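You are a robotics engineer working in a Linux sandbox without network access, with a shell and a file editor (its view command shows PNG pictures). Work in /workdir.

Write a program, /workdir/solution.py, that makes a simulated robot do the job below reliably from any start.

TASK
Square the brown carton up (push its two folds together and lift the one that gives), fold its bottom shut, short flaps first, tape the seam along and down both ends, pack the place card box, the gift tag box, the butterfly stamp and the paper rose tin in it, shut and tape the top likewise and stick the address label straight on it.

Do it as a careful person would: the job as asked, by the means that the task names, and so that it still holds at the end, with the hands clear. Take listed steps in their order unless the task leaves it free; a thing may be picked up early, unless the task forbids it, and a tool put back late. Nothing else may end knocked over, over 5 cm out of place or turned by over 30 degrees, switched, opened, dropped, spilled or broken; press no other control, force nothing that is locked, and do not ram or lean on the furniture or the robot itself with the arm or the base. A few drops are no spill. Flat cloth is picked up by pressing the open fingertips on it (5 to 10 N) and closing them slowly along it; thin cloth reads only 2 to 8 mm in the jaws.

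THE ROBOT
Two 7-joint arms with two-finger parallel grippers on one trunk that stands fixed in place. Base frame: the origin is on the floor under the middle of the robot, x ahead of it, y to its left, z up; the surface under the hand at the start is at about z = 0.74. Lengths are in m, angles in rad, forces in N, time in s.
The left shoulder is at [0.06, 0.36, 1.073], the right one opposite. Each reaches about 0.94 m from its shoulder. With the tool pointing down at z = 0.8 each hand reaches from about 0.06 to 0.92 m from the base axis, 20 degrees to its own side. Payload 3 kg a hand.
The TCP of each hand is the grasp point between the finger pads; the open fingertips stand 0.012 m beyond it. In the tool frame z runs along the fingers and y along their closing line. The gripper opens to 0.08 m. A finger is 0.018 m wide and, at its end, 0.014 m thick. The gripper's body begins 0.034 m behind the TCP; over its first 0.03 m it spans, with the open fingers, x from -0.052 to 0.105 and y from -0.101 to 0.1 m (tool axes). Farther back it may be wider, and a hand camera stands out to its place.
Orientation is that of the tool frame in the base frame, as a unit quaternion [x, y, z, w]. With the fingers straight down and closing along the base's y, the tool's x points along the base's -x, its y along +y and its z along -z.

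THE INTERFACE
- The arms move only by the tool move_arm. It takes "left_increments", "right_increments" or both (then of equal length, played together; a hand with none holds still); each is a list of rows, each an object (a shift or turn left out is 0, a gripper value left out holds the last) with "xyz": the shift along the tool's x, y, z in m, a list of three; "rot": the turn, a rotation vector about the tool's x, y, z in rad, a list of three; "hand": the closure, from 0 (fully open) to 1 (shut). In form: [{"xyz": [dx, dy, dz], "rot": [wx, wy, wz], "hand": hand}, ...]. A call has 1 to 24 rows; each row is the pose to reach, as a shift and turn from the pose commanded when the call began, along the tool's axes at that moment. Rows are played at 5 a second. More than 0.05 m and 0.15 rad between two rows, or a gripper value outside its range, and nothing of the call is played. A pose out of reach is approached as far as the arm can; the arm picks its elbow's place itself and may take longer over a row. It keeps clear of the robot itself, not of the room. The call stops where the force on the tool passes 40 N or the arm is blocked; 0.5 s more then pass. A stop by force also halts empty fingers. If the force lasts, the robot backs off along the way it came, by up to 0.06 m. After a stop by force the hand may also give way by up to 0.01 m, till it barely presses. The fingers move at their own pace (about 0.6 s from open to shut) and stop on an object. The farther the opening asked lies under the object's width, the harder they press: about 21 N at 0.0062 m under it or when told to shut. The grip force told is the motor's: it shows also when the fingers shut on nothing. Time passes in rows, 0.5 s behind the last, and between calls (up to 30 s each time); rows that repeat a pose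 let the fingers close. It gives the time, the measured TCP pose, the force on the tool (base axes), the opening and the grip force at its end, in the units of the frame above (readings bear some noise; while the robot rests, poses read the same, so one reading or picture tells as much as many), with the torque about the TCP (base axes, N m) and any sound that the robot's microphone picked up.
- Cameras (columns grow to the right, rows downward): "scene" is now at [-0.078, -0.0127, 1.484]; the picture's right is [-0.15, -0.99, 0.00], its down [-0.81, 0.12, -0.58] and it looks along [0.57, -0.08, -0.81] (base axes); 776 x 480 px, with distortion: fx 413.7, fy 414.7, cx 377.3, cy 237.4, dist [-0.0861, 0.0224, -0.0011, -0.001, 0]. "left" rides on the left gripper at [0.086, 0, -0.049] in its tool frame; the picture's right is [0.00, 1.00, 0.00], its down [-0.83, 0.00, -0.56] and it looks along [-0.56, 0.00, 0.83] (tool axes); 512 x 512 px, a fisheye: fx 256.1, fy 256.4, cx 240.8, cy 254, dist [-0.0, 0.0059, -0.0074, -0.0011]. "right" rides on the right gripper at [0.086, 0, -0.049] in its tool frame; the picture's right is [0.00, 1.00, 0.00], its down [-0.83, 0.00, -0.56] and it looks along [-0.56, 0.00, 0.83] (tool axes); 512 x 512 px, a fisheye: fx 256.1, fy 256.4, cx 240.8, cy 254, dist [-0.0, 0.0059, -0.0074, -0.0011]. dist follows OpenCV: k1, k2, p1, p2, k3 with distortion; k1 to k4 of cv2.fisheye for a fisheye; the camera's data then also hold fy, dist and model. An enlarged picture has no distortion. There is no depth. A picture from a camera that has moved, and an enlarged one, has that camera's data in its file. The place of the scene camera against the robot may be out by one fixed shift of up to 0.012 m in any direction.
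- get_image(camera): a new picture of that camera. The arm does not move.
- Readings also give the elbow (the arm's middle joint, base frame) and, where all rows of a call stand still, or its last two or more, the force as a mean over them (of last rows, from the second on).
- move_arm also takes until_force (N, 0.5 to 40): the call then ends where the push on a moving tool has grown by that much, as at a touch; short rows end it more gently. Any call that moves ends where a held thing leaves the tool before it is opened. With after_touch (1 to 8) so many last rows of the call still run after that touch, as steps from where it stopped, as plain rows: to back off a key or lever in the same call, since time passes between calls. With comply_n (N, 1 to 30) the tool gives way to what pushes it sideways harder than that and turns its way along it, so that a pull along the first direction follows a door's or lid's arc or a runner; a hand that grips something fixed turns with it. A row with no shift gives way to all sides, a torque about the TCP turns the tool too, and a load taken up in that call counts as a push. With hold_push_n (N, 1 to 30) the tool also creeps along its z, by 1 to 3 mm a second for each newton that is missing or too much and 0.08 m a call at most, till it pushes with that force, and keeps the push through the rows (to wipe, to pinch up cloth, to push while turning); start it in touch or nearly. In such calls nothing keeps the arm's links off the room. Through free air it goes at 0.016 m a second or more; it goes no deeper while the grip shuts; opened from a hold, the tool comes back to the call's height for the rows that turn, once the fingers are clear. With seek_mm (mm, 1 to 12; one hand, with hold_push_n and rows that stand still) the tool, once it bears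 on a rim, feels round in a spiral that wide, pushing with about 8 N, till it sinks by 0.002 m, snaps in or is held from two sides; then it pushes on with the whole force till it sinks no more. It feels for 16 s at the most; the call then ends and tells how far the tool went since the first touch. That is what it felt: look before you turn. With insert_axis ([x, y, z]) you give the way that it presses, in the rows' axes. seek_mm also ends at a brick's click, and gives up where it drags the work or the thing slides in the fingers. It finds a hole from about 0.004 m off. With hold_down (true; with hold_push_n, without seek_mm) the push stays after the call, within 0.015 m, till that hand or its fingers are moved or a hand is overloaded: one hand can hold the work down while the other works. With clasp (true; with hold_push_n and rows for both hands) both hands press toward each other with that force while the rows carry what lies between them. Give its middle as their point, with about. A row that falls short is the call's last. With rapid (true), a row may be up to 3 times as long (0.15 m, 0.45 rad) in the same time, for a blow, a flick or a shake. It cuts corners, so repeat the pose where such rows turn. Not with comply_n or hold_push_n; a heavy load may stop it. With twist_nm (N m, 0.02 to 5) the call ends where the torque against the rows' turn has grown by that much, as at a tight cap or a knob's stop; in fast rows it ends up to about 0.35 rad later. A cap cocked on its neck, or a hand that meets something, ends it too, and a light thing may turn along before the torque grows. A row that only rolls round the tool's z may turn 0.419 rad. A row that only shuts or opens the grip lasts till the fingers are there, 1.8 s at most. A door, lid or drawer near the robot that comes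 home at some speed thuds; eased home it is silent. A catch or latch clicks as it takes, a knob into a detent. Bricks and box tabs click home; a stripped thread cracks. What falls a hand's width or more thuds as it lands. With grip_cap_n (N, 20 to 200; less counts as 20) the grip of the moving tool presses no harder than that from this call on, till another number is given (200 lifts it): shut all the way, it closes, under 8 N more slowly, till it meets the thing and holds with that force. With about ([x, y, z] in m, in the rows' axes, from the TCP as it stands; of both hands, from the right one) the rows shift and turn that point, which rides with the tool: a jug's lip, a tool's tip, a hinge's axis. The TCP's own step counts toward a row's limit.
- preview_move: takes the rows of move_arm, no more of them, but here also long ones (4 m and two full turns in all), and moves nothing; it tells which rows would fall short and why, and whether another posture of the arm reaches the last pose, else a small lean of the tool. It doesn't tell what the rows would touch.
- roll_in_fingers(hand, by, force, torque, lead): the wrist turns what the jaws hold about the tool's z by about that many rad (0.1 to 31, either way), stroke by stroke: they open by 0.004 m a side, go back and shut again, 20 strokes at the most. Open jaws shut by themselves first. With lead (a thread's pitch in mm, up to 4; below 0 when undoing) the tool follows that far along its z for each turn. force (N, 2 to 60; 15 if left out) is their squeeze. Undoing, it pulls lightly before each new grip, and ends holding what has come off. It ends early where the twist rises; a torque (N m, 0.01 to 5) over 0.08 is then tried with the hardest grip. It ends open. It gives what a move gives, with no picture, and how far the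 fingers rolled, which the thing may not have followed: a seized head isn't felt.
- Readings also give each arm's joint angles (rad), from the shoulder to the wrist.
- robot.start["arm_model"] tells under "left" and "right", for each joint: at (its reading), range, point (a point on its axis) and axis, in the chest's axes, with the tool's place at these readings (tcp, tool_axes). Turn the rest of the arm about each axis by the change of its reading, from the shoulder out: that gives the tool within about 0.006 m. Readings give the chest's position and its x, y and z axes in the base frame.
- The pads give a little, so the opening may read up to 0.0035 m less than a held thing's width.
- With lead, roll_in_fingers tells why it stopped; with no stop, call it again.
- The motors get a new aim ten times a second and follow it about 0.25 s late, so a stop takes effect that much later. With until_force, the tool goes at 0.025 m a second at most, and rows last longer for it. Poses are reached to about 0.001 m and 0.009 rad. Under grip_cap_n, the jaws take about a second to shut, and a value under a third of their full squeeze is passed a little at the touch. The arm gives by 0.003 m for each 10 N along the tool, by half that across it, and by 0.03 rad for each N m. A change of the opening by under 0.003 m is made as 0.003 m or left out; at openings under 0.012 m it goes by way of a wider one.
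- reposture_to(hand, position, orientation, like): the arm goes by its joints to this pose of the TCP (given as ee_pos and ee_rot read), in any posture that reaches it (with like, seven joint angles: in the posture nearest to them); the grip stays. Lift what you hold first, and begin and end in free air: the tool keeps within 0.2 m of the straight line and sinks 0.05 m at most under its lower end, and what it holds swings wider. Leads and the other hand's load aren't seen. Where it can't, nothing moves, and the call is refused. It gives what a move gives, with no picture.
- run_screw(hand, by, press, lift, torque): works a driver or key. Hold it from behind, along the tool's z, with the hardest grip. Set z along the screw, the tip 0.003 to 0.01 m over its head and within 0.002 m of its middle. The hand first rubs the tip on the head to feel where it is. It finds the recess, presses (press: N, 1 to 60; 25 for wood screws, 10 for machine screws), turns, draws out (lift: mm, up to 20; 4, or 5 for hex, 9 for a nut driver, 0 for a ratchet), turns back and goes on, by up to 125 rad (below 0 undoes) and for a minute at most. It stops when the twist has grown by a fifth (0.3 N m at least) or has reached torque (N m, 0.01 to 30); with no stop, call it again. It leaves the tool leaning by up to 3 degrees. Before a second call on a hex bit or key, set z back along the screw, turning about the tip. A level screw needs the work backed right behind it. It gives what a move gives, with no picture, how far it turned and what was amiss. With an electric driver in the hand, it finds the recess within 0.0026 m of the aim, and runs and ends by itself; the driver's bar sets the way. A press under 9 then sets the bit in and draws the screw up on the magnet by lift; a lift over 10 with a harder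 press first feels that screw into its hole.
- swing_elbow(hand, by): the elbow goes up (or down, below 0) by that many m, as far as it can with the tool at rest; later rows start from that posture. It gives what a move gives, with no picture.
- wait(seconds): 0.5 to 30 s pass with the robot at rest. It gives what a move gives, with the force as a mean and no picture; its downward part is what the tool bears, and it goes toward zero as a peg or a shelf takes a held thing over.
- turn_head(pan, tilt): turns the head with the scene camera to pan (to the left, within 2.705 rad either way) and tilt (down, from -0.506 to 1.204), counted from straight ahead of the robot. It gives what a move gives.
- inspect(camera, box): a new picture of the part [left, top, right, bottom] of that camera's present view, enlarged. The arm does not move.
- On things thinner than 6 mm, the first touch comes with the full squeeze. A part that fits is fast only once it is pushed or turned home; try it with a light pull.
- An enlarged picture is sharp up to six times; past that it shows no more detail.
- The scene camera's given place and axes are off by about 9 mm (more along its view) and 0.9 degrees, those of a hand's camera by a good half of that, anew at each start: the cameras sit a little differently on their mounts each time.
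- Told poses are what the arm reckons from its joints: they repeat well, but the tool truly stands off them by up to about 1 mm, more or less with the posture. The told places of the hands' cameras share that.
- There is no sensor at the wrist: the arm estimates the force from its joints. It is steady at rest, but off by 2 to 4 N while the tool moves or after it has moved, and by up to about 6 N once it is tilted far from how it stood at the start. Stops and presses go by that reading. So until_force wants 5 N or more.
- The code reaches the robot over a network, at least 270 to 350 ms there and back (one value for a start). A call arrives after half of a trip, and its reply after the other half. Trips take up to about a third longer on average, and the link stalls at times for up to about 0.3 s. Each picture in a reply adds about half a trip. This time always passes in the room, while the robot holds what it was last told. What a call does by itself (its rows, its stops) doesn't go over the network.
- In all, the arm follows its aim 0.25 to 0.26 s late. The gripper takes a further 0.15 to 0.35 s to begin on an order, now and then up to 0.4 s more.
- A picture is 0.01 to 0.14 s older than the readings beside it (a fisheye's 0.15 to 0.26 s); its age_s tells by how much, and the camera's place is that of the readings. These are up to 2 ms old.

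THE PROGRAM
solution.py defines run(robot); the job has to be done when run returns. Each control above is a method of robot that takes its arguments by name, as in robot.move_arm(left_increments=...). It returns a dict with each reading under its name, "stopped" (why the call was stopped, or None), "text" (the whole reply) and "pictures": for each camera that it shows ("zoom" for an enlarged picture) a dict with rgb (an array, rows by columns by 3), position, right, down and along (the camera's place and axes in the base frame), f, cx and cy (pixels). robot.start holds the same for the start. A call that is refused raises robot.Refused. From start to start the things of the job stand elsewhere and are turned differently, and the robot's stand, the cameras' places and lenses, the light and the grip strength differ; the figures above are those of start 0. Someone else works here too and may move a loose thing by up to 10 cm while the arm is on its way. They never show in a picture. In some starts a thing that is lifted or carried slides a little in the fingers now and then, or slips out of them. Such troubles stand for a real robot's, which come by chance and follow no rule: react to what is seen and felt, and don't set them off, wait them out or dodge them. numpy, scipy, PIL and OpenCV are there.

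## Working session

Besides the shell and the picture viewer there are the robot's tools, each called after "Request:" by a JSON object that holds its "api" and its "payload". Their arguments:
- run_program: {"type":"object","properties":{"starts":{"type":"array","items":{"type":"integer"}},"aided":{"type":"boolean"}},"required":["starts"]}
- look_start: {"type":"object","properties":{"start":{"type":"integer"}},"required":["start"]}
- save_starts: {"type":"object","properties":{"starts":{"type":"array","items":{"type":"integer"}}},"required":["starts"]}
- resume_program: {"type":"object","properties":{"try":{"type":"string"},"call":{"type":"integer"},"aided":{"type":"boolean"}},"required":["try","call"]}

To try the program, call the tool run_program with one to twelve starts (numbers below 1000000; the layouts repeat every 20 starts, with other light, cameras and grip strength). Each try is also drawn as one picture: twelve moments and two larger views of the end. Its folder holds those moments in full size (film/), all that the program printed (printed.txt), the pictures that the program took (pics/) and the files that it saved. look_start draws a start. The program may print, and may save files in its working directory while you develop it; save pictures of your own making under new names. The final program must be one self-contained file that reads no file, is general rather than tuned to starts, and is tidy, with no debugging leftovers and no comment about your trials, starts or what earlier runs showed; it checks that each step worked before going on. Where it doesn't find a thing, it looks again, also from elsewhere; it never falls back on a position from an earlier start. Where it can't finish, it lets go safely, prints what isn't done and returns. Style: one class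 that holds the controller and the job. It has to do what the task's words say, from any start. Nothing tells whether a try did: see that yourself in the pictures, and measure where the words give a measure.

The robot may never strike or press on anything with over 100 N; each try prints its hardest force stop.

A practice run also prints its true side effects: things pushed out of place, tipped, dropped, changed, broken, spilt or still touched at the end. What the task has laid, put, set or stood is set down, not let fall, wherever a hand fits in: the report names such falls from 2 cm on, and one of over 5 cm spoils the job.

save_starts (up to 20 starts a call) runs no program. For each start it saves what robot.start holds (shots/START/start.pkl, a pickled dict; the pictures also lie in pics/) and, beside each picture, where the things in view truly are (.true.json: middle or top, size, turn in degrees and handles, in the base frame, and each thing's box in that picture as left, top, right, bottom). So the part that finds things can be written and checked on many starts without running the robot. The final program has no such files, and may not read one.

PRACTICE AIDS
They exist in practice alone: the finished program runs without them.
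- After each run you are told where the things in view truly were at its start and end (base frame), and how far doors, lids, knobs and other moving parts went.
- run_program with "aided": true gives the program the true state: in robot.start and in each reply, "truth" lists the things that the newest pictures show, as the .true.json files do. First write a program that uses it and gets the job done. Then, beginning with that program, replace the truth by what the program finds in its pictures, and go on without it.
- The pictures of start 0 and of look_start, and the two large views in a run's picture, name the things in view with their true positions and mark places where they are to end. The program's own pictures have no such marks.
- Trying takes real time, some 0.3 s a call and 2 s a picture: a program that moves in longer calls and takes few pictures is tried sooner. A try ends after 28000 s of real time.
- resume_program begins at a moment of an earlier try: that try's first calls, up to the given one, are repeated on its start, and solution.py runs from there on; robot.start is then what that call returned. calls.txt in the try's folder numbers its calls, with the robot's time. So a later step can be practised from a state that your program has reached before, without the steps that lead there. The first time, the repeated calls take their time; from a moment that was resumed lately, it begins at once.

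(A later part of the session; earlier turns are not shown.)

Request:
{"api": "run_program", "payload": {"starts": [220,223,225,227,231,234,236,238], "aided": true}}

```text
start 220: the program ran to its end; ended at 1259 s after 591 calls; force stops 0; side effects: oc cards was dropped, not set down; oc tags was dropped, not set down; oc stamp was dropped, not set down; place card box was let fall 27 cm into its place; gift tag box was let fall 27 cm into its place; butterfly stamp was let fall 26 cm into its place; picture: runs/108_start220/film.png
truly, at the start (base frame, m): brown carton middle [0.365, 0.015, 0.742], turned -88.0 degrees; place card box middle [0.489, 0.374, 0.762], turned -8.0 degrees; brown carton inside top [0.32, 0.013, 0.818], turned -88.0 degrees; gift tag box middle [0.582, 0.364, 0.76], turned -8.0 degrees; butterfly stamp middle [0.471, 0.243, 0.759], turned -3.0 degrees; paper rose tin middle [0.564, 0.23, 0.762], turned -8.0 degrees; address label middle [0.44, -0.511, 0.815], turned -108.0 degrees; carton leaflet middle [0.714, -0.139, 0.873], turned -89.0 degrees; order board middle [0.527, 0.306, 0.743], turned -8.0 degrees; brown carton back top flap middle [0.458, -0.132, 0.751], turned to 0.0 degrees (shut 90.0, open 0.0); red parcel tape gun middle [0.404, -0.316, 0.769], turned 3.0 degrees; brown carton back wall middle [0.369, -0.135, 0.751], turned to 178.0 degrees (shut 90.0, open 0.0); brown carton front top flap middle [0.453, 0.017, 0.742], turned to 0.0 degrees (shut 90.0, open 0.0); brown carton left top flap middle [0.448, 0.052, 0.748], turned to 0.0 degrees (shut 90.0, open 0.0); brown carton back bottom flap middle [0.28, -0.138, 0.751], turned to 0.0 degrees (shut 90.0, open 0.0); brown carton left wall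 middle [0.363, 0.05, 0.748], turned to 2.0 degrees (shut 90.0, open 0.0)
truly, at the end (base frame, m): brown carton middle [0.33, 0.055, 0.792], turned 75.0 degrees; place card box middle [0.399, 0.04, 0.76], turned 77.0 degrees; brown carton inside top [0.404, 0.035, 0.748], turned 75.0 degrees; gift tag box middle [0.457, 0.179, 0.759], turned 89.0 degrees; butterfly stamp middle [0.462, 0.112, 0.773], turned -102.0 degrees; paper rose tin middle [0.427, 0.037, 0.792], turned 13.0 degrees; address label middle [0.44, -0.511, 0.815], turned -108.0 degrees; red parcel tape gun middle [0.526, -0.33, 0.769], turned -15.0 degrees; label feeder middle [0.464, -0.519, 0.777], turned -108.0 degrees; order board middle [0.527, 0.306, 0.743], turned -8.0 degrees; carton leaflet middle [0.751, -0.142, 0.873], turned -94.0 degrees; brown carton right top flap middle [0.426, 0.109, 0.845], turned to 80.8 degrees (shut 90.0, open 0.0); brown carton right wall middle [0.434, 0.146, 0.792], turned to 87.5 degrees (shut 90.0, open 0.0); brown carton back top flap middle [0.489, 0.019, 0.88], turned to -13.8 degrees (shut 90.0, open 0.0)
truly, parts that move: brown carton back top flap turns from 90 (shut) to 0 (open) degrees: 0 at the start, -87 to 1.6 on the way, -13.8 at the end; brown carton back wall turns from 90 (shut) to 0 (open) degrees: 178 at the start, 45 to 178 on the way, 92.5 at the end; brown carton front top flap turns from 90 (shut) to 0 (open) degrees: 0 at the start, -87.4 to 31.5 on the way, 5.3 at the end; brown carton left top flap turns from 90 (shut) to 0 (open) degrees: 0 at the start, 0 to 172 on the way, 93 at the end; brown carton back bottom flap turns from 90 (shut) to 0 (open) degrees: 0 at the start, 0 to 90.3 on the way, 90 at the end; brown carton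 left wall turns from 90 (shut) to 0 (open) degrees: 2 at the start, 2 to 135 on the way, 87.5 at the end; brown carton right top flap turns from 90 (shut) to 0 (open) degrees: -0 at the start, -0.8 to 145.4 on the way, 80.8 at the end; brown carton right wall turns from 90 (shut) to 0 (open) degrees: 2 at the start, 2 to 135 on the way, 87.5 at the end

start 223: the program ran to its end; ended at 1032 s after 490 calls; force stops 4, the hardest at 51 N; side effects: oc stamp was dropped, not set down; oc cards was dropped, not set down; oc tags was dropped, not set down; place card box was let fall 28 cm into its place; gift tag box was let fall 28 cm into its place; butterfly stamp was let fall 25 cm into its place; picture: runs/108_start223/film.png
truly, at the start (base frame, m): brown carton middle [0.606, 0.066, 0.742], turned -86.0 degrees; place card box middle [0.649, 0.363, 0.762], turned 68.0 degrees; brown carton inside top [0.562, 0.063, 0.818], turned -86.0 degrees; gift tag box middle [0.681, 0.451, 0.76], turned 68.0 degrees; butterfly stamp middle [0.771, 0.313, 0.759], turned 73.0 degrees; paper rose tin middle [0.806, 0.401, 0.762], turned 68.0 degrees; address label middle [0.58, -0.53, 0.815], turned -54.0 degrees; brown carton back bottom flap middle [0.528, -0.089, 0.751], turned to 0.0 degrees (shut 90.0, open 0.0); brown carton back wall middle [0.616, -0.083, 0.751], turned to 178.0 degrees (shut 90.0, open 0.0); brown carton back top flap middle [0.705, -0.078, 0.751], turned to 0.0 degrees (shut 90.0, open 0.0); brown carton front bottom flap middle [0.518, 0.06, 0.742], turned to 0.0 degrees (shut 90.0, open 0.0); brown carton left bottom flap middle [0.519, 0.095, 0.748], turned to 0.0 degrees (shut 90.0, open 0.0); brown carton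 left wall middle [0.604, 0.101, 0.748], turned to 2.0 degrees (shut 90.0, open 0.0); red parcel tape gun middle [0.657, -0.336, 0.769], turned 0.0 degrees; brown carton front top flap middle [0.695, 0.072, 0.742], turned to 0.0 degrees (shut 90.0, open 0.0); brown carton left top flap middle [0.689, 0.107, 0.748], turned to 0.0 degrees (shut 90.0, open 0.0)
truly, at the end (base frame, m): brown carton middle [0.505, 0.102, 0.792], turned 70.0 degrees; place card box middle [0.573, 0.081, 0.76], turned -110.0 degrees; brown carton inside top [0.577, 0.075, 0.748], turned 70.0 degrees; gift tag box middle [0.611, 0.226, 0.754], turned 71.0 degrees; butterfly stamp middle [0.64, 0.217, 0.793], turned 77.0 degrees; paper rose tin middle [0.592, 0.07, 0.792], turned 172.0 degrees; address label middle [0.58, -0.53, 0.815], turned -54.0 degrees; brown carton right top flap middle [0.61, 0.162, 0.87], turned to 36.1 degrees (shut 90.0, open 0.0); label feeder middle [0.601, -0.514, 0.777], turned -54.0 degrees; red parcel tape gun middle [0.656, -0.311, 0.769], turned 0.0 degrees; order board middle [0.724, 0.383, 0.743], turned 68.0 degrees; brown carton right wall middle [0.617, 0.183, 0.792], turned to 87.6 degrees (shut 90.0, open 0.0); brown carton front top flap middle [0.481, 0.111, 0.871], turned to -43.0 degrees (shut 90.0, open 0.0); brown carton back top flap middle [0.676, 0.045, 0.871], turned to -43.5 degrees (shut 90.0, open 0.0); brown carton right bottom flap middle [0.605, 0.147, 0.745], turned to 89.8 degrees (shut 90.0, open 0.0)
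truly, parts that move: brown carton back bottom flap turns from 90 (shut) to 0 (open) degrees: 0 at the start, -1.4 to 90.4 on the way, 90 at the end; brown carton back wall turns from 90 (shut) to 0 (open) degrees: 178 at the start, 45.7 to 178 on the way, 92.4 at the end; brown carton back top flap turns from 90 (shut) to 0 (open) degrees: 0 at the start, -86.5 to 0.9 on the way, -43.5 at the end; brown carton front bottom flap turns from 90 (shut) to 0 (open) degrees: 0 at the start, -1.5 to 90.3 on the way, 90.1 at the end; brown carton left bottom flap turns from 90 (shut) to 0 (open) degrees: 0 at the start, 0 to 169.2 on the way, 89.8 at the end; brown carton left wall turns from 90 (shut) to 0 (open) degrees: 2 at the start, 2 to 134.3 on the way, 87.6 at the end; brown carton front top flap turns from 90 (shut) to 0 (open) degrees: 0 at the start, -85.7 to 1.4 on the way, -43 at the end; brown carton left top flap turns from 90 (shut) to 0 (open) degrees: 0 at the start, -3.5 to 74.7 on the way, 39.4 at the end

start 225: the program ran to its end; ended at 988 s after 465 calls; force stops 0; side effects: oc stamp was dropped, not set down; oc cards was dropped, not set down; place card box was let fall 25 cm into its place; butterfly stamp was let fall 22 cm into its place; picture: runs/108_start225/film.png
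truly, at the start (base frame, m): brown carton middle [0.494, 0.221, 0.742], turned -97.0 degrees; place card box middle [0.544, 0.445, 0.762], turned -170.0 degrees; brown carton inside top [0.449, 0.227, 0.818], turned -97.0 degrees; gift tag box middle [0.452, 0.427, 0.76], turned -170.0 degrees; butterfly stamp middle [0.522, 0.576, 0.759], turned -165.0 degrees; paper rose tin middle [0.429, 0.56, 0.762], turned -170.0 degrees; address label middle [0.433, -0.347, 0.815], turned -128.0 degrees; brown carton back wall middle [0.476, 0.073, 0.751], turned to 178.0 degrees (shut 90.0, open 0.0); brown carton back top flap middle [0.564, 0.062, 0.751], turned to 0.0 degrees (shut 90.0, open 0.0); brown carton back bottom flap middle [0.387, 0.083, 0.751], turned to 0.0 degrees (shut 90.0, open 0.0); brown carton front top flap middle [0.582, 0.211, 0.742], turned to 0.0 degrees (shut 90.0, open 0.0); brown carton left wall middle [0.498, 0.256, 0.748], turned to 2.0 degrees (shut 90.0, open 0.0); brown carton front bottom flap middle [0.405, 0.232, 0.742], turned to 0.0 degrees (shut 90.0, open 0.0); brown carton left top flap middle [0.582, 0.246, 0.748], turned to 0.0 degrees (shut 90.0, open 0.0); brown carton left bottom flap middle [0.413, 0.266, 0.748], turned to 0.0 degrees (shut 90.0, open 0.0); red parcel tape gun middle [0.504, -0.174, 0.769], turned 10.0 degrees
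truly, at the end (base frame, m): brown carton middle [0.416, 0.177, 0.792], turned 75.0 degrees; place card box middle [0.476, 0.167, 0.76], turned -106.0 degrees; gift tag box middle [0.479, 0.166, 0.79], turned 75.0 degrees; butterfly stamp middle [0.45, 0.173, 0.816], turned 164.0 degrees; paper rose tin middle [0.505, 0.158, 0.82], turned -96.0 degrees; address label middle [0.433, -0.347, 0.815], turned -128.0 degrees; brown carton right top flap middle [0.512, 0.23, 0.839], turned to 90.8 degrees (shut 90.0, open 0.0); brown carton right wall middle [0.52, 0.267, 0.792], turned to 87.5 degrees (shut 90.0, open 0.0); brown carton back top flap middle [0.537, 0.15, 0.867], turned to 50.7 degrees (shut 90.0, open 0.0); label feeder middle [0.454, -0.363, 0.777], turned -128.0 degrees; brown carton front top flap middle [0.444, 0.169, 0.867], turned to 50.5 degrees (shut 90.0, open 0.0); order board middle [0.488, 0.499, 0.743], turned -170.0 degrees; brown carton right bottom flap middle [0.512, 0.23, 0.745], turned to 89.8 degrees (shut 90.0, open 0.0); brown carton back wall middle [0.566, 0.142, 0.792], turned to 92.5 degrees (shut 90.0, open 0.0); carton leaflet middle [0.797, 0.157, 0.873], turned -86.0 degrees; red parcel tape gun middle [0.517, -0.148, 0.769], turned 15.0 degrees
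truly, parts that move: brown carton back wall turns from 90 (shut) to 0 (open) degrees: 178 at the start, 45.6 to 178 on the way, 92.5 at the end; brown carton back top flap turns from 90 (shut) to 0 (open) degrees: 0 at the start, -87.4 to 90.2 on the way, 50.7 at the end; brown carton back bottom flap turns from 90 (shut) to 0 (open) degrees: 0 at the start, 0 to 90.3 on the way, 90 at the end; brown carton front top flap turns from 90 (shut) to 0 (open) degrees: 0 at the start, -86.1 to 90.3 on the way, 50.5 at the end; brown carton left wall turns from 90 (shut) to 0 (open) degrees: 2 at the start, 2 to 134.4 on the way, 87.5 at the end; brown carton front bottom flap turns from 90 (shut) to 0 (open) degrees: 0 at the start, 0 to 90.3 on the way, 90.1 at the end; brown carton left top flap turns from 90 (shut) to 0 (open) degrees: 0 at the start, 0 to 167.7 on the way, 89.7 at the end; brown carton left bottom flap turns from 90 (shut) to 0 (open) degrees: 0 at the start, 0 to 169.4 on the way, 89.8 at the end

start 227: the program ran to its end; ended at 1001 s after 488 calls; force stops 0; side effects: oc cards was dropped, not set down; place card box was let fall 27 cm into its place; picture: runs/108_start227/film.png
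truly, at the start (base frame, m): brown carton middle [0.51, 0.07, 0.742], turned -90.0 degrees; place card box middle [0.523, 0.368, 0.762], turned 101.0 degrees; brown carton inside top [0.465, 0.07, 0.818], turned -90.0 degrees; gift tag box middle [0.502, 0.46, 0.76], turned 101.0 degrees; butterfly stamp middle [0.653, 0.394, 0.759], turned 106.0 degrees; paper rose tin middle [0.634, 0.486, 0.762], turned 101.0 degrees; address label middle [0.544, -0.435, 0.815], turned -90.0 degrees; brown carton back bottom flap middle [0.421, -0.08, 0.751], turned to 0.0 degrees (shut 90.0, open 0.0); order board middle [0.575, 0.426, 0.743], turned 101.0 degrees; brown carton back wall middle [0.51, -0.08, 0.751], turned to 178.0 degrees (shut 90.0, open 0.0); brown carton front bottom flap middle [0.421, 0.07, 0.742], turned to 0.0 degrees (shut 90.0, open 0.0); brown carton left bottom flap middle [0.425, 0.105, 0.748], turned to 0.0 degrees (shut 90.0, open 0.0); brown carton back top flap middle [0.599, -0.08, 0.751], turned to 0.0 degrees (shut 90.0, open 0.0); brown carton left wall middle [0.51, 0.105, 0.748], turned to 2.0 degrees (shut 90.0, open 0.0); brown carton front top flap middle [0.599, 0.07, 0.742], turned to 0.0 degrees (shut 90.0, open 0.0); brown carton left top flap middle [0.595, 0.105, 0.748], turned to 0.0 degrees (shut 90.0, open 0.0)
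truly, at the end (base frame, m): brown carton middle [0.436, 0.146, 0.792], turned 75.0 degrees; place card box middle [0.5, 0.148, 0.762], turned 77.0 degrees; gift tag box middle [0.498, 0.132, 0.79], turned 75.0 degrees; butterfly stamp middle [0.471, 0.137, 0.817], turned 75.0 degrees; paper rose tin middle [0.523, 0.126, 0.82], turned 101.0 degrees; address label middle [0.544, -0.435, 0.815], turned -90.0 degrees; label feeder middle [0.57, -0.435, 0.777], turned -90.0 degrees; brown carton right top flap middle [0.531, 0.199, 0.839], turned to 90.6 degrees (shut 90.0, open 0.0); brown carton right wall middle [0.54, 0.236, 0.792], turned to 88.3 degrees (shut 90.0, open 0.0); order board middle [0.575, 0.426, 0.743], turned 101.0 degrees; brown carton back top flap middle [0.557, 0.118, 0.867], turned to 50.7 degrees (shut 90.0, open 0.0); red parcel tape gun middle [0.512, -0.244, 0.769], turned 6.0 degrees; brown carton front top flap middle [0.465, 0.138, 0.867], turned to 50.3 degrees (shut 90.0, open 0.0); brown carton right bottom flap middle [0.531, 0.199, 0.745], turned to 89.7 degrees (shut 90.0, open 0.0); brown carton back wall middle [0.586, 0.11, 0.792], turned to 91.7 degrees (shut 90.0, open 0.0); brown carton left top flap middle [0.491, 0.057, 0.84], turned to 88.3 degrees (shut 90.0, open 0.0)
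truly, parts that move: brown carton back bottom flap turns from 90 (shut) to 0 (open) degrees: 0 at the start, -1.5 to 90.4 on the way, 90 at the end; brown carton back wall turns from 90 (shut) to 0 (open) degrees: 178 at the start, 45.6 to 178 on the way, 91.7 at the end; brown carton front bottom flap turns from 90 (shut) to 0 (open) degrees: 0 at the start, -1.5 to 90.4 on the way, 90 at the end; brown carton left bottom flap turns from 90 (shut) to 0 (open) degrees: 0 at the start, 0 to 172 on the way, 89.7 at the end; brown carton back top flap turns from 90 (shut) to 0 (open) degrees: 0 at the start, -86.2 to 90.3 on the way, 50.7 at the end; brown carton left wall turns from 90 (shut) to 0 (open) degrees: 2 at the start, 2 to 134.4 on the way, 88.3 at the end; brown carton front top flap turns from 90 (shut) to 0 (open) degrees: 0 at the start, -86.3 to 90.3 on the way, 50.3 at the end; brown carton left top flap turns from 90 (shut) to 0 (open) degrees: 0 at the start, 0 to 162.1 on the way, 88.3 at the end

start 231: the program ran to its end; ended at 769 s after 357 calls; force stops 3, the hardest at 46 N; side effects: oc cards was dropped, not set down; place card box was let fall 26 cm into its place; picture: runs/108_start231/film.png
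truly, at the start (base frame, m): brown carton middle [0.634, 0.079, 0.742], turned -90.0 degrees; place card box middle [0.631, 0.295, 0.762], turned 123.0 degrees; brown carton inside top [0.589, 0.079, 0.818], turned -90.0 degrees; gift tag box middle [0.578, 0.372, 0.76], turned 123.0 degrees; butterfly stamp middle [0.742, 0.366, 0.759], turned 128.0 degrees; paper rose tin middle [0.691, 0.445, 0.762], turned 123.0 degrees; address label middle [0.632, -0.492, 0.815], turned -112.0 degrees; brown carton back wall middle [0.632, -0.071, 0.751], turned to 178.0 degrees (shut 90.0, open 0.0); red parcel tape gun middle [0.626, -0.315, 0.769], turned -7.0 degrees; brown carton back bottom flap middle [0.544, -0.07, 0.751], turned to 0.0 degrees (shut 90.0, open 0.0); brown carton back top flap middle [0.721, -0.072, 0.751], turned to 0.0 degrees (shut 90.0, open 0.0); order board middle [0.658, 0.368, 0.743], turned 123.0 degrees; brown carton left bottom flap middle [0.549, 0.115, 0.748], turned to 0.0 degrees (shut 90.0, open 0.0); brown carton front bottom flap middle [0.545, 0.079, 0.742], turned to 0.0 degrees (shut 90.0, open 0.0); brown carton left wall middle [0.634, 0.114, 0.748], turned to 2.0 degrees (shut 90.0, open 0.0); brown carton front top flap middle [0.722, 0.078, 0.742], turned to 0.0 degrees (shut 90.0, open 0.0)
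truly, at the end (base frame, m): brown carton middle [0.493, 0.082, 0.792], turned 74.0 degrees; place card box middle [0.608, 0.206, 0.761], turned 77.0 degrees; brown carton inside top [0.567, 0.061, 0.748], turned 74.0 degrees; gift tag box middle [0.578, 0.372, 0.76], turned 123.0 degrees; butterfly stamp middle [0.742, 0.366, 0.759], turned 128.0 degrees; paper rose tin middle [0.691, 0.445, 0.762], turned 123.0 degrees; address label middle [0.632, -0.492, 0.815], turned -112.0 degrees; brown carton right top flap middle [0.597, 0.17, 0.877], turned to 3.6 degrees (shut 90.0, open 0.0); label feeder middle [0.656, -0.502, 0.777], turned -112.0 degrees; red parcel tape gun middle [0.628, -0.316, 0.769], turned -8.0 degrees; order board middle [0.658, 0.367, 0.743], turned 123.0 degrees; brown carton right wall middle [0.598, 0.172, 0.792], turned to 87.5 degrees (shut 90.0, open 0.0); brown carton front top flap middle [0.467, 0.089, 0.871], turned to -43.5 degrees (shut 90.0, open 0.0); brown carton left top flap middle [0.537, -0.043, 0.877], turned to 1.2 degrees (shut 90.0, open 0.0); brown carton back top flap middle [0.668, 0.039, 0.87], turned to -44.1 degrees (shut 90.0, open 0.0); brown carton right bottom flap middle [0.589, 0.135, 0.746], turned to 89.8 degrees (shut 90.0, open 0.0)
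truly, parts that move: brown carton back wall turns from 90 (shut) to 0 (open) degrees: 178 at the start, 45.5 to 178 on the way, 92.5 at the end; brown carton back bottom flap turns from 90 (shut) to 0 (open) degrees: 0 at the start, 0 to 90.3 on the way, 90.1 at the end; brown carton back top flap turns from 90 (shut) to 0 (open) degrees: 0 at the start, -87.1 to 2.1 on the way, -44.1 at the end; brown carton left bottom flap turns from 90 (shut) to 0 (open) degrees: 0 at the start, 0 to 168.5 on the way, 89.8 at the end; brown carton front bottom flap turns from 90 (shut) to 0 (open) degrees: 0 at the start, 0 to 90.3 on the way, 90.1 at the end; brown carton left wall turns from 90 (shut) to 0 (open) degrees: 2 at the start, 2 to 134.5 on the way, 87.5 at the end; brown carton front top flap turns from 90 (shut) to 0 (open) degrees: 0 at the start, -86.7 to 1.3 on the way, -43.5 at the end; brown carton right bottom flap turns from 90 (shut) to 0 (open) degrees: -0 at the start, -0 to 170.4 on the way, 89.8 at the end

start 234: the program ran to its end; ended at 989 s after 461 calls; force stops 0; side effects: oc cards was dropped, not set down; oc stamp was dropped, not set down; place card box was let fall 27 cm into its place; picture: runs/108_start234/film.png
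truly, at the start (base frame, m): brown carton middle [0.415, 0.064, 0.742], turned -66.0 degrees; place card box middle [0.416, 0.33, 0.762], turned 81.0 degrees; brown carton inside top [0.374, 0.046, 0.818], turned -66.0 degrees; gift tag box middle [0.427, 0.423, 0.76], turned 81.0 degrees; butterfly stamp middle [0.546, 0.309, 0.759], turned 86.0 degrees; paper rose tin middle [0.561, 0.402, 0.762], turned 81.0 degrees; address label middle [0.499, -0.448, 0.815], turned -82.0 degrees; brown carton back wall middle [0.475, -0.074, 0.751], turned to 178.0 degrees (shut 90.0, open 0.0); brown carton back top flap middle [0.556, -0.038, 0.751], turned to 0.0 degrees (shut 90.0, open 0.0); brown carton back bottom flap middle [0.393, -0.109, 0.751], turned to 0.0 degrees (shut 90.0, open 0.0); red parcel tape gun middle [0.486, -0.28, 0.769], turned 6.0 degrees; brown carton front top flap middle [0.496, 0.099, 0.742], turned to 0.0 degrees (shut 90.0, open 0.0); brown carton front bottom flap middle [0.333, 0.028, 0.742], turned to 0.0 degrees (shut 90.0, open 0.0); brown carton left wall middle [0.401, 0.096, 0.748], turned to 2.0 degrees (shut 90.0, open 0.0); brown carton left top flap middle [0.479, 0.13, 0.748], turned to 0.0 degrees (shut 90.0, open 0.0); brown carton left bottom flap middle [0.323, 0.062, 0.748], turned to 0.0 degrees (shut 90.0, open 0.0)
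truly, at the end (base frame, m): brown carton middle [0.434, 0.082, 0.792], turned 75.0 degrees; place card box middle [0.498, 0.071, 0.759], turned 75.0 degrees; gift tag box middle [0.497, 0.072, 0.789], turned 74.0 degrees; butterfly stamp middle [0.652, 0.218, 0.753], turned 67.0 degrees; paper rose tin middle [0.523, 0.062, 0.819], turned 81.0 degrees; address label middle [0.499, -0.448, 0.815], turned -82.0 degrees; label feeder middle [0.525, -0.444, 0.777], turned -82.0 degrees; red parcel tape gun middle [0.509, -0.252, 0.769], turned 6.0 degrees; order board middle [0.484, 0.366, 0.743], turned 81.0 degrees; brown carton right top flap middle [0.53, 0.136, 0.838], turned to 91.2 degrees (shut 90.0, open 0.0); brown carton right wall middle [0.539, 0.173, 0.792], turned to 87.6 degrees (shut 90.0, open 0.0); brown carton back top flap middle [0.555, 0.056, 0.867], turned to 50.9 degrees (shut 90.0, open 0.0); brown carton front top flap middle [0.463, 0.075, 0.867], turned to 50.9 degrees (shut 90.0, open 0.0); brown carton right bottom flap middle [0.53, 0.136, 0.745], turned to 89.7 degrees (shut 90.0, open 0.0)
truly, parts that move: brown carton back wall turns from 90 (shut) to 0 (open) degrees: 178 at the start, 46 to 178 on the way, 92.4 at the end; brown carton back top flap turns from 90 (shut) to 0 (open) degrees: 0 at the start, -87.7 to 90.3 on the way, 50.9 at the end; brown carton back bottom flap turns from 90 (shut) to 0 (open) degrees: 0 at the start, 0 to 90.3 on the way, 90 at the end; brown carton front top flap turns from 90 (shut) to 0 (open) degrees: 0 at the start, -86.8 to 90.3 on the way, 50.9 at the end; brown carton front bottom flap turns from 90 (shut) to 0 (open) degrees: 0 at the start, 0 to 90.3 on the way, 90 at the end; brown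 carton left wall turns from 90 (shut) to 0 (open) degrees: 2 at the start, 2 to 134 on the way, 87.6 at the end; brown carton left top flap turns from 90 (shut) to 0 (open) degrees: 0 at the start, 0 to 165.9 on the way, 88.7 at the end; brown carton left bottom flap turns from 90 (shut) to 0 (open) degrees: 0 at the start, 0 to 168 on the way, 89.7 at the end

start 236: the program ran to its end; ended at 1102 s after 541 calls; force stops 0; side effects: oc tags was dropped, not set down; gift tag box was let fall 25 cm into its place; picture: runs/108_start236/film.png
truly, at the start (base frame, m): brown carton middle [0.51, 0.17, 0.742], turned -90.0 degrees; place card box middle [0.686, 0.567, 0.762], turned -45.0 degrees; brown carton inside top [0.465, 0.17, 0.818], turned -90.0 degrees; gift tag box middle [0.755, 0.503, 0.76], turned -45.0 degrees; butterfly stamp middle [0.593, 0.473, 0.759], turned -40.0 degrees; paper rose tin middle [0.66, 0.407, 0.762], turned -45.0 degrees; address label middle [0.544, -0.335, 0.815], turned -90.0 degrees; brown carton back wall middle [0.51, 0.02, 0.751], turned to 178.0 degrees (shut 90.0, open 0.0); brown carton back bottom flap middle [0.421, 0.02, 0.751], turned to 0.0 degrees (shut 90.0, open 0.0); brown carton right bottom flap middle [0.425, -0.015, 0.744], turned to -0.0 degrees (shut 90.0, open 0.0); brown carton back top flap middle [0.599, 0.02, 0.751], turned to 0.0 degrees (shut 90.0, open 0.0); brown carton front bottom flap middle [0.421, 0.17, 0.742], turned to 0.0 degrees (shut 90.0, open 0.0); brown carton left wall middle [0.51, 0.205, 0.748], turned to 2.0 degrees (shut 90.0, open 0.0); brown carton left bottom flap middle [0.425, 0.205, 0.748], turned to 0.0 degrees (shut 90.0, open 0.0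); brown carton front top flap middle [0.599, 0.17, 0.742], turned to 0.0 degrees (shut 90.0, open 0.0); brown carton left top flap middle [0.595, 0.205, 0.748], turned to 0.0 degrees (shut 90.0, open 0.0)
truly, at the end (base frame, m): brown carton middle [0.443, 0.237, 0.792], turned 74.0 degrees; place card box middle [0.504, 0.228, 0.76], turned -106.0 degrees; brown carton inside top [0.517, 0.217, 0.748], turned 74.0 degrees; gift tag box middle [0.715, 0.425, 0.772], turned -2.0 degrees; butterfly stamp middle [0.593, 0.474, 0.759], turned -40.0 degrees; paper rose tin middle [0.661, 0.408, 0.762], turned -45.0 degrees; address label middle [0.544, -0.335, 0.815], turned -90.0 degrees; brown carton right top flap middle [0.548, 0.327, 0.877], turned to 1.3 degrees (shut 90.0, open 0.0); brown carton back top flap middle [0.619, 0.195, 0.87], turned to -45.7 degrees (shut 90.0, open 0.0); brown carton right wall middle [0.548, 0.327, 0.792], turned to 87.5 degrees (shut 90.0, open 0.0); label feeder middle [0.57, -0.335, 0.777], turned -90.0 degrees; brown carton front top flap middle [0.417, 0.245, 0.87], turned to -45.9 degrees (shut 90.0, open 0.0); brown carton back wall middle [0.593, 0.202, 0.792], turned to 92.5 degrees (shut 90.0, open 0.0); order board middle [0.676, 0.49, 0.743], turned -45.0 degrees; brown carton right bottom flap middle [0.539, 0.29, 0.746], turned to 89.9 degrees (shut 90.0, open 0.0); brown carton left top flap middle [0.488, 0.113, 0.877], turned to 1.0 degrees (shut 90.0, open 0.0)
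truly, parts that move: brown carton back wall turns from 90 (shut) to 0 (open) degrees: 178 at the start, 45.9 to 178 on the way, 92.5 at the end; brown carton back bottom flap turns from 90 (shut) to 0 (open) degrees: 0 at the start, 0 to 90.3 on the way, 90.1 at the end; brown carton right bottom flap turns from 90 (shut) to 0 (open) degrees: -0 at the start, -0 to 167.4 on the way, 89.9 at the end; brown carton back top flap turns from 90 (shut) to 0 (open) degrees: 0 at the start, -85.6 to 1 on the way, -45.7 at the end; brown carton front bottom flap turns from 90 (shut) to 0 (open) degrees: 0 at the start, 0 to 90.3 on the way, 90.2 at the end; brown carton left wall turns from 90 (shut) to 0 (open) degrees: 2 at the start, 2 to 134.1 on the way, 87.5 at the end; brown carton left bottom flap turns from 90 (shut) to 0 (open) degrees: 0 at the start, 0 to 167.3 on the way, 89.9 at the end; brown carton front top flap turns from 90 (shut) to 0 (open) degrees: 0 at the start, -86.3 to 1.2 on the way, -45.9 at the end

start 238: the program ran to its end; ended at 1054 s after 501 calls; force stops 3, the hardest at 50 N; side effects: oc tin was dropped, not set down; paper rose tin was let fall 22 cm into its place; picture: runs/108_start238/film.png
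truly, at the start (base frame, m): brown carton middle [0.452, 0.01, 0.742], turned -79.0 degrees; place card box middle [0.463, 0.24, 0.762], turned 148.0 degrees; brown carton inside top [0.408, 0.001, 0.818], turned -79.0 degrees; gift tag box middle [0.381, 0.287, 0.76], turned 148.0 degrees; butterfly stamp middle [0.533, 0.352, 0.759], turned 153.0 degrees; paper rose tin middle [0.453, 0.402, 0.762], turned 148.0 degrees; address label middle [0.501, -0.527, 0.815], turned -70.0 degrees; order board middle [0.456, 0.318, 0.743], turned 148.0 degrees; carton leaflet middle [0.767, 0.033, 0.873], turned -94.0 degrees; brown carton back top flap middle [0.567, -0.12, 0.751], turned to 0.0 degrees (shut 90.0, open 0.0); brown carton back wall middle [0.48, -0.137, 0.751], turned to 178.0 degrees (shut 90.0, open 0.0); brown carton front top flap middle [0.539, 0.027, 0.742], turned to 0.0 degrees (shut 90.0, open 0.0); brown carton left top flap middle [0.528, 0.06, 0.748], turned to 0.0 degrees (shut 90.0, open 0.0); red parcel tape gun middle [0.487, -0.323, 0.769], turned 6.0 degrees; brown carton back bottom flap middle [0.393, -0.154, 0.751], turned to 0.0 degrees (shut 90.0, open 0.0); brown carton left wall middle [0.445, 0.044, 0.748], turned to 2.0 degrees (shut 90.0, open 0.0)
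truly, at the end (base frame, m): brown carton middle [0.341, 0.03, 0.792], turned 75.0 degrees; place card box middle [0.408, 0.016, 0.76], turned 75.0 degrees; gift tag box middle [0.413, 0.015, 0.79], turned 74.0 degrees; butterfly stamp middle [0.386, 0.021, 0.816], turned 166.0 degrees; paper rose tin middle [0.459, -0.011, 0.818], turned 156.0 degrees; address label middle [0.501, -0.527, 0.815], turned -70.0 degrees; red parcel tape gun middle [0.611, -0.304, 0.769], turned 16.0 degrees; label feeder middle [0.526, -0.518, 0.777], turned -70.0 degrees; order board middle [0.456, 0.317, 0.743], turned 148.0 degrees; brown carton right top flap middle [0.437, 0.087, 0.856], turned to 64.4 degrees (shut 90.0, open 0.0); brown carton right wall middle [0.445, 0.121, 0.792], turned to 87.5 degrees (shut 90.0, open 0.0); brown carton back top flap middle [0.516, -0.011, 0.871], turned to -43.9 degrees (shut 90.0, open 0.0); brown carton left top flap middle [0.393, -0.065, 0.862], turned to 53.1 degrees (shut 90.0, open 0.0)
truly, parts that move: brown carton back top flap turns from 90 (shut) to 0 (open) degrees: 0 at the start, -88.3 to 1.1 on the way, -43.9 at the end; brown carton back wall turns from 90 (shut) to 0 (open) degrees: 178 at the start, 45.2 to 178 on the way, 92.5 at the end; brown carton front top flap turns from 90 (shut) to 0 (open) degrees: 0 at the start, -86.6 to 0.9 on the way, -43.1 at the end; brown carton left top flap turns from 90 (shut) to 0 (open) degrees: 0 at the start, 0 to 91.5 on the way, 53.1 at the end; brown carton back bottom flap turns from 90 (shut) to 0 (open) degrees: 0 at the start, 0 to 90.3 on the way, 90 at the end; brown carton left wall turns from 90 (shut) to 0 (open) degrees: 2 at the start, 2 to 134.8 on the way,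 87.5 at the end; brown carton right top flap turns from 90 (shut) to 0 (open) degrees: -0 at the start, -0 to 117.3 on the way, 64.4 at the end; brown carton right wall turns from 90 (shut) to 0 (open) degrees: 2 at the start, 2 to 134.8 on the way, 87.5 at the end
```

```bash
cd /workdir; for d in runs/108*; do echo == $d; grep -E "FAIL|TROUBLE at|Trouble|STOP|DROP|LIES|FOUND|PACKED|FOLD|HELD" $d/log.txt | grep -v "held thing left" | cut -c1-200 | head -34; done
```

```text
== runs/108_start220
DROP place card box row 0 of 4 y -0.000 [0.394 0.037 1.051]
  LIES place [-12.   2.  20.   0.   0.]
  FOUND True IN
  PACKED True place [-12.   2.  20.   0.   0.]
  #325 STOP stopped in row 7 (left hand): the force on the tool changed by as much as was asked; the commanded pose now lies on the  ['take', 'grasp', 'play', 'move']
DROP gift tag box row 5 of 14 y 0.145 [0.447 0.142 1.049]
  LIES gift  [ -3. 153.  19.  21.   9.]
  FOUND True IN
  PACKED True place [-12.   1.  20.   0.   0.] gift  [ -3. 153.  19.  21.   9.]
DROP butterfly stamp row 7 of 16 y 0.084 [0.409 0.102 1.05 ]
  LIES butte [36. 82. 34. -7. 58.]
  FOUND True IN
  PACKED True place [-7. -2. 20.  1.  0.] gift  [ -3. 153.  19.  21.   9.] butte [36. 82. 34. -7. 58.]
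DROP paper rose tin row 0 of 9 y 0.190 [0.521 0.16  1.049]
  LIES paper [254. 133.  18.  50. 176.]
  FOUND True OUT
  PACKED True place [-7. -2. 20.  1.  0.] gift  [ -4. 153.  19.  21.   9.] butte [36. 82. 34. -7. 58.] paper [ 20.   2.  52. -63. 180.]
  #472 STOP stopped in row 4 (right hand): the force on the tool changed by as much as was asked; the commanded pose now lies on the ['fold_flaps', 'fold_long_flaps', 'play', 'move']
TROUBLE at call 489 t 1067 ['<lambda>:1919', 'fold_flaps:1211', 'fold_short_flaps:1189', 'approach:1008', 'find:668']
Trouble: the carton is not to be seen.
TROUBLE at call 508 t 1106 ['<lambda>:1919', 'fold_flaps:1211', 'fold_short_flaps:1189', 'approach:1008', 'find:668']
Trouble: the carton is not to be seen.
TROUBLE at call 527 t 1145 ['<lambda>:1919', 'fold_flaps:1211', 'fold_short_flaps:1189', 'approach:1008', 'find:668']
Trouble: the carton is not to be seen.
FOLD False bbf90 btf-13 fbf90 ftf5 lbf89 ltf93 rbf89 rtf80 rw87
TROUBLE at call 546 t 1181 ['<lambda>:1920', 'hold_shut:1415', 'approach:1008', 'find:668']
Trouble: the carton is not to be seen.
TROUBLE at call 564 t 1214 ['<lambda>:1920', 'hold_shut:1415', 'approach:1008', 'find:668']
Trouble: the carton is not to be seen.
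TROUBLE at call 582 t 1246 ['<lambda>:1920', 'hold_shut:1415', 'approach:1008', 'find:668']
Trouble: the carton is not to be seen.
HELD bbf90 btf-13 fbf90 ftf5 lbf89 ltf93 rbf89 rtf80 rw87 [0.3 0.4 1.2]
== runs/108_start223
  #270 STOP stopped in row 7 (left hand): the force on the tool changed by as much as was asked; the commanded pose now lies on the  ['take', 'grasp', 'play', 'move']
DROP place card box row 0 of 4 y 0.000 [0.545 0.057 1.05 ]
  LIES place [-10.   0.  20.   0.   0.]
  FOUND True IN
  PACKED True place [-10.   0.  20.   0.   0.]
DROP gift tag box row 5 of 13 y 0.166 [0.594 0.172 1.049]
  LIES gift  [ -8. 164.  14.  -4.   0.]
  FOUND True IN
  PACKED True place [-10.   0.  20.   0.   0.] gift  [ -8. 164.  14.  -4.   0.]
DROP butterfly stamp row 1 of 15 y 0.255 [0.712 0.25  1.05 ]
  LIES butte [ 19. 137.  53.  11.  89.]
  #379 STOP stopped in row 21 (left hand): the force on the tool passed its limit at 40 N (the readings are from after the stop); th ['grippable', 'sight', 'hover', 'move']
TROUBLE at call 379 t 823 ['find_stray:689', 'lay_flat:1580', 'topple:1566', 'grippable:1275', 'sight:1234', 'hover:994', 'move:358']
Trouble: stopped in row 21 (left hand): the force on the tool passed its limit at 40 N (the readings are from after the stop); the commanded pose is now the measured one.
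  FOUND True IN
  PACKED True place [-7. -8. 20. -4.  0.] gift  [ -8. 164.  14.  -4.   0.] butte [ 19. 142.  53.  10.  90.]
DROP paper rose tin row 4 of 13 y 0.200 [0.674 0.188 1.048]
  LIES paper [ 75. 208.  16.  29.   0.]
  FOUND True OUT
  PACKED True place [-6.  6. 20. -2.  0.] gift  [-13. 178.  14.  -2.   0.] butte [ 15. 156.  53.  13.  90.] paper [ 15.   1.  52. -80.   0.]
  #450 STOP stopped in row 16 (left hand): the force on the tool passed its limit at 48 N (the readings are from after the stop); th ['fold_flaps', 'fold_short_flaps', 'play', 'move']
TROUBLE at call 450 t 947 ['<lambda>:1919', 'fold_flaps:1211', 'fold_short_flaps:1192', 'play:983', 'move:358']
Trouble: stopped in row 16 (left hand): the force on the tool passed its limit at 48 N (the readings are from after the stop); the commanded pose is now the measured one.
  #461 STOP stopped in row 16 (left hand): the force on the tool passed its limit at 50 N (the readings are from after the stop); th ['fold_flaps', 'fold_short_flaps', 'play', 'move']
TROUBLE at call 461 t 969 ['<lambda>:1919', 'fold_flaps:1211', 'fold_short_flaps:1192', 'play:983', 'move:358']
Trouble: stopped in row 16 (left hand): the force on the tool passed its limit at 50 N (the readings are from after the stop); the commanded pose is now the measured one.
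  #474 STOP stopped in row 16 (left hand): the force on the tool passed its limit at 51 N (the readings are from after the stop); th ['fold_flaps', 'fold_short_flaps', 'play', 'move']
TROUBLE at call 474 t 996 ['<lambda>:1919', 'fold_flaps:1211', 'fold_short_flaps:1192', 'play:983', 'move:358']
Trouble: stopped in row 16 (left hand): the force on the tool passed its limit at 51 N (the readings are from after the stop); the commanded pose is now the measured one.
FOLD False bbf90 btf-43 fbf90 ftf-43 lbf89 ltf39 rbf89 rtf30 rw87
HELD bbf90 btf-43 fbf90 ftf-43 lbf89 ltf39 rbf89 rtf66 rw87 [-0.6 -1.8  5.7]
== runs/108_start225
DROP place card box row 11 of 12 y -0.000 [0.465 0.166 0.969]
  LIES place [-15.   0.  20.  -1.   0.]
  FOUND True IN
  PACKED True place [-15.   0.  20.  -1.   0.]
DROP gift tag box row 1 of 12 y 0.192 [0.46 0.34 1.05]
  LIES gift  [-92. 208.  20. -56.   0.]
  FOUND True OUT
  PACKED True place [-15.   0.  20.  -1.   0.] gift  [-12.   1.  50.   0.   0.]
DROP butterfly stamp row 0 of 4 y -0.000 [0.451 0.169 1.051]
  LIES butte [-41.  -1.  77.  89.   0.]
  FOUND True IN
  PACKED True place [-15.   0.  20.  -1.   0.] gift  [-12.   1.  50.   0.   0.] butte [-41.  -1.  77.  89.   0.]
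DROP paper rose tin row 4 of 13 y 0.185 [0.474 0.318 1.049]
  LIES paper [-83. 199.  22. -66.   0.]
  FOUND True OUT
  PACKED True place [-15.   0.  20.  -1.   0.] gift  [-12.   1.  50.   0.   0.] butte [-41.  -1.  77.  89.   0.] paper [16.  0. 80.  9.  0.]
FOLD True bbf90 btf44 fbf90 ftf43 lbf89 ltf89 rbf89 rtf90 rw87
HELD bbf90 btf90 fbf90 ftf90 lbf89 ltf90 rbf89 rtf90 rw87 [-1.4  0.6 16.4]
== runs/108_start227
DROP place card box row 4 of 9 y 0.038 [0.485 0.135 1.05 ]
  LIES place [-13.  15.  22.   2.   5.]
  FOUND True IN
  PACKED True place [-13.  15.  22.   2.   5.]
DROP gift tag box row 2 of 11 y 0.197 [0.5   0.296 1.049]
  LIES gift  [-64. 199.  20.  16.   0.]
  FOUND True OUT
  PACKED True place [-13.  15.  22.   2.   5.] gift  [-11.   0.  51.   0.   5.]
DROP butterfly stamp row 1 of 10 y 0.208 [0.575 0.285 1.049]
  LIES butte [ 48. 241.  19.  25.   0.]
  FOUND True OUT
  PACKED True place [-13.  15.  22.   2.   5.] gift  [-11.  -1.  51.   0.   5.] butte [-39.  -3.  78.   0.   5.]
DROP paper rose tin row 2 of 12 y 0.250 [0.586 0.327 1.049]
  LIES paper [ 24. 247.  22.  26.   0.]
  FOUND True OUT
  PACKED True place [-13.  15.  22.   2.   5.] gift  [-11.  -1.  51.   0.   5.] butte [-39.  -3.  78.   0.   5.] paper [15. -0. 81. 26.  5.]
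FOLD True bbf90 btf45 fbf90 ftf43 lbf89 ltf88 rbf89 rtf90 rw88
HELD bbf90 btf90 fbf90 ftf90 lbf89 ltf90 rbf89 rtf90 rw88 [ 1.1  0.7 12. ]
== runs/108_start231
  #273 STOP stopped in row 7 (left hand): the force on the tool changed by as much as was asked; the commanded pose now lies on the  ['take', 'grasp', 'play', 'move']
DROP place card box row 2 of 10 y 0.146 [0.59  0.176 1.05 ]
  LIES place [  0. 145.  21.   2.  10.]
  FOUND True OUT
  #326 STOP stopped in row 2 (left hand): the force on the tool passed its limit at 46 N (the readings are from after the stop); the ['take', 'grippable', 'play', 'move']
TROUBLE at call 326 t 710 ['<lambda>:1917', 'pack:1534', 'take:1516', 'grippable:1276', 'play:983', 'move:358']
Trouble: stopped in row 2 (left hand): the force on the tool passed its limit at 46 N (the readings are from after the stop); the commanded pose is now the measured one.
  #335 STOP stopped in row 2 (left hand): the force on the tool passed its limit at 45 N (the readings are from after the stop); the ['take', 'grippable', 'play', 'move']
TROUBLE at call 335 t 730 ['<lambda>:1917', 'pack:1534', 'take:1516', 'grippable:1276', 'play:983', 'move:358']
Trouble: stopped in row 2 (left hand): the force on the tool passed its limit at 45 N (the readings are from after the stop); the commanded pose is now the measured one.
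  #345 STOP stopped in row 2 (left hand): the force on the tool passed its limit at 43 N (the readings are from after the stop); the ['take', 'grippable', 'play', 'move']
TROUBLE at call 345 t 749 ['<lambda>:1917', 'pack:1534', 'take:1516', 'grippable:1276', 'play:983', 'move:358']
Trouble: stopped in row 2 (left hand): the force on the tool passed its limit at 43 N (the readings are from after the stop); the commanded pose is now the measured one.
  PACKED False
== runs/108_start234
DROP place card box row 0 of 4 y -0.000 [0.485 0.072 1.05 ]
  LIES place [-12.   2.  20.   0.   0.]
  FOUND True IN
  PACKED True place [-12.   2.  20.   0.   0.]
DROP gift tag box row 1 of 12 y 0.252 [0.451 0.306 1.05 ]
  LIES gift  [-137.  259.   20.    5.    0.]
  FOUND True OUT
  PACKED True place [-12.   1.  20.   0.   0.] gift  [-13.   2.  50.   0.   0.]
DROP butterfly stamp row 3 of 9 y 0.081 [0.484 0.115 1.05 ]
  LIES butte [ 98. 185.  13.  -8. 180.]
  FOUND True IN
  PACKED True place [-12.   1.  20.   0.   0.] gift  [-12.   1.  50.   0.   0.] butte [ 98. 185.  13.  -8. 180.]
DROP paper rose tin row 1 of 11 y 0.254 [0.547 0.275 1.048]
  LIES paper [-24. 255.  22.   6.   0.]
  FOUND True OUT
  PACKED True place [-12.   1.  20.   0.   0.] gift  [-12.   1.  50.   0.   0.] butte [ 98. 185.  13.  -8. 180.] paper [16. -1. 80.  6.  0.]
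FOLD True bbf90 btf45 fbf90 ftf44 lbf89 ltf88 rbf89 rtf91 rw87
HELD bbf90 btf90 fbf90 ftf90 lbf89 ltf90 rbf89 rtf91 rw87 [ 0.2  1.1 11.4]
== runs/108_start236
DROP place card box row 3 of 12 y 0.201 [0.573 0.376 1.05 ]
  LIES place [ 14. 169.  21.  75.   5.]
  FOUND True OUT
  PACKED True place [-11.   0.  20.  -1.   0.]
DROP gift tag box row 4 of 18 y 0.222 [0.655 0.394 1.05 ]
  LIES gift  [141. 245.  32. -77.  38.]
TROUBLE at call 427 t 903 ['find_stray:689', 'lay_flat:1581']
Trouble: the gift tag box does not lie flat.
TROUBLE at call 479 t 997 ['find_stray:689', 'lay_flat:1581']
Trouble: the gift tag box does not lie flat.
TROUBLE at call 531 t 1090 ['find_stray:689', 'lay_flat:1581']
Trouble: the gift tag box does not lie flat.
  FOUND False OUT
  PACKED False place [-11.   0.  20.  -1.   0.]
== runs/108_start238
DROP place card box row 0 of 13 y 0.196 [0.444 0.185 1.049]
  LIES place [-14. 190.  22.  61.   0.]
  FOUND True OUT
  PACKED True place [-12.  -1.  20.   0.   0.]
DROP gift tag box row 0 of 13 y 0.230 [0.385 0.23  1.051]
  LIES gift  [-90. 206.  20.  59.   0.]
  FOUND True OUT
  PACKED True place [-12.  -1.  20.   0.   0.] gift  [-11.  -2.  50.  -2.   0.]
DROP butterfly stamp row 2 of 12 y 0.239 [0.464 0.205 1.049]
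  LIES butte [  3. 249.  19.  81.   0.]
  FOUND True OUT
  PACKED True place [-12.  -1.  20.   0.   0.] gift  [-11.  -2.  50.  -2.   0.] butte [-38.  -3.  77. -90.   0.]
DROP paper rose tin row 9 of 12 y -0.000 [0.435 0.005 1.012]
  LIES paper [ 42. -23.  78.  72.  16.]
  FOUND True IN
  PACKED True place [-12.  -1.  20.   0.   0.] gift  [-8. -2. 50. -1.  0.] butte [-35.  -3.  77. -90.   0.] paper [ 42. -23.  78.  72.  16.]
  #460 STOP stopped in row 21 (right hand): the force on the tool passed its limit at 43 N (the readings are from after the stop); t ['fold_flaps', 'fold_short_flaps', 'play', 'move']
TROUBLE at call 460 t 966 ['<lambda>:1919', 'fold_flaps:1211', 'fold_short_flaps:1192', 'play:983', 'move:358']
Trouble: stopped in row 21 (right hand): the force on the tool passed its limit at 43 N (the readings are from after the stop); the commanded pose is now the measured one.
  #472 STOP stopped in row 20 (right hand): the force on the tool passed its limit at 43 N (the readings are from after the stop); t ['fold_flaps', 'fold_short_flaps', 'play', 'move']
TROUBLE at call 472 t 994 ['<lambda>:1919', 'fold_flaps:1211', 'fold_short_flaps:1192', 'play:983', 'move:358']
Trouble: stopped in row 20 (right hand): the force on the tool passed its limit at 43 N (the readings are from after the stop); the commanded pose is now the measured one.
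  #484 STOP stopped in row 20 (right hand): the force on the tool passed its limit at 50 N (the readings are from after the stop); t ['fold_flaps', 'fold_short_flaps', 'play', 'move']
TROUBLE at call 484 t 1020 ['<lambda>:1919', 'fold_flaps:1211', 'fold_short_flaps:1192', 'play:983', 'move:358']
Trouble: stopped in row 20 (right hand): the force on the tool passed its limit at 50 N (the readings are from after the stop); the commanded pose is now the measured one.
FOLD False bbf90 btf-43 fbf90 ftf-43 lbf89 ltf53 rbf89 rtf64 rw87
HELD bbf90 btf-43 fbf90 ftf-43 lbf89 ltf53 rbf89 rtf91 rw87 [ 2.9 -0.4  2.7]
```

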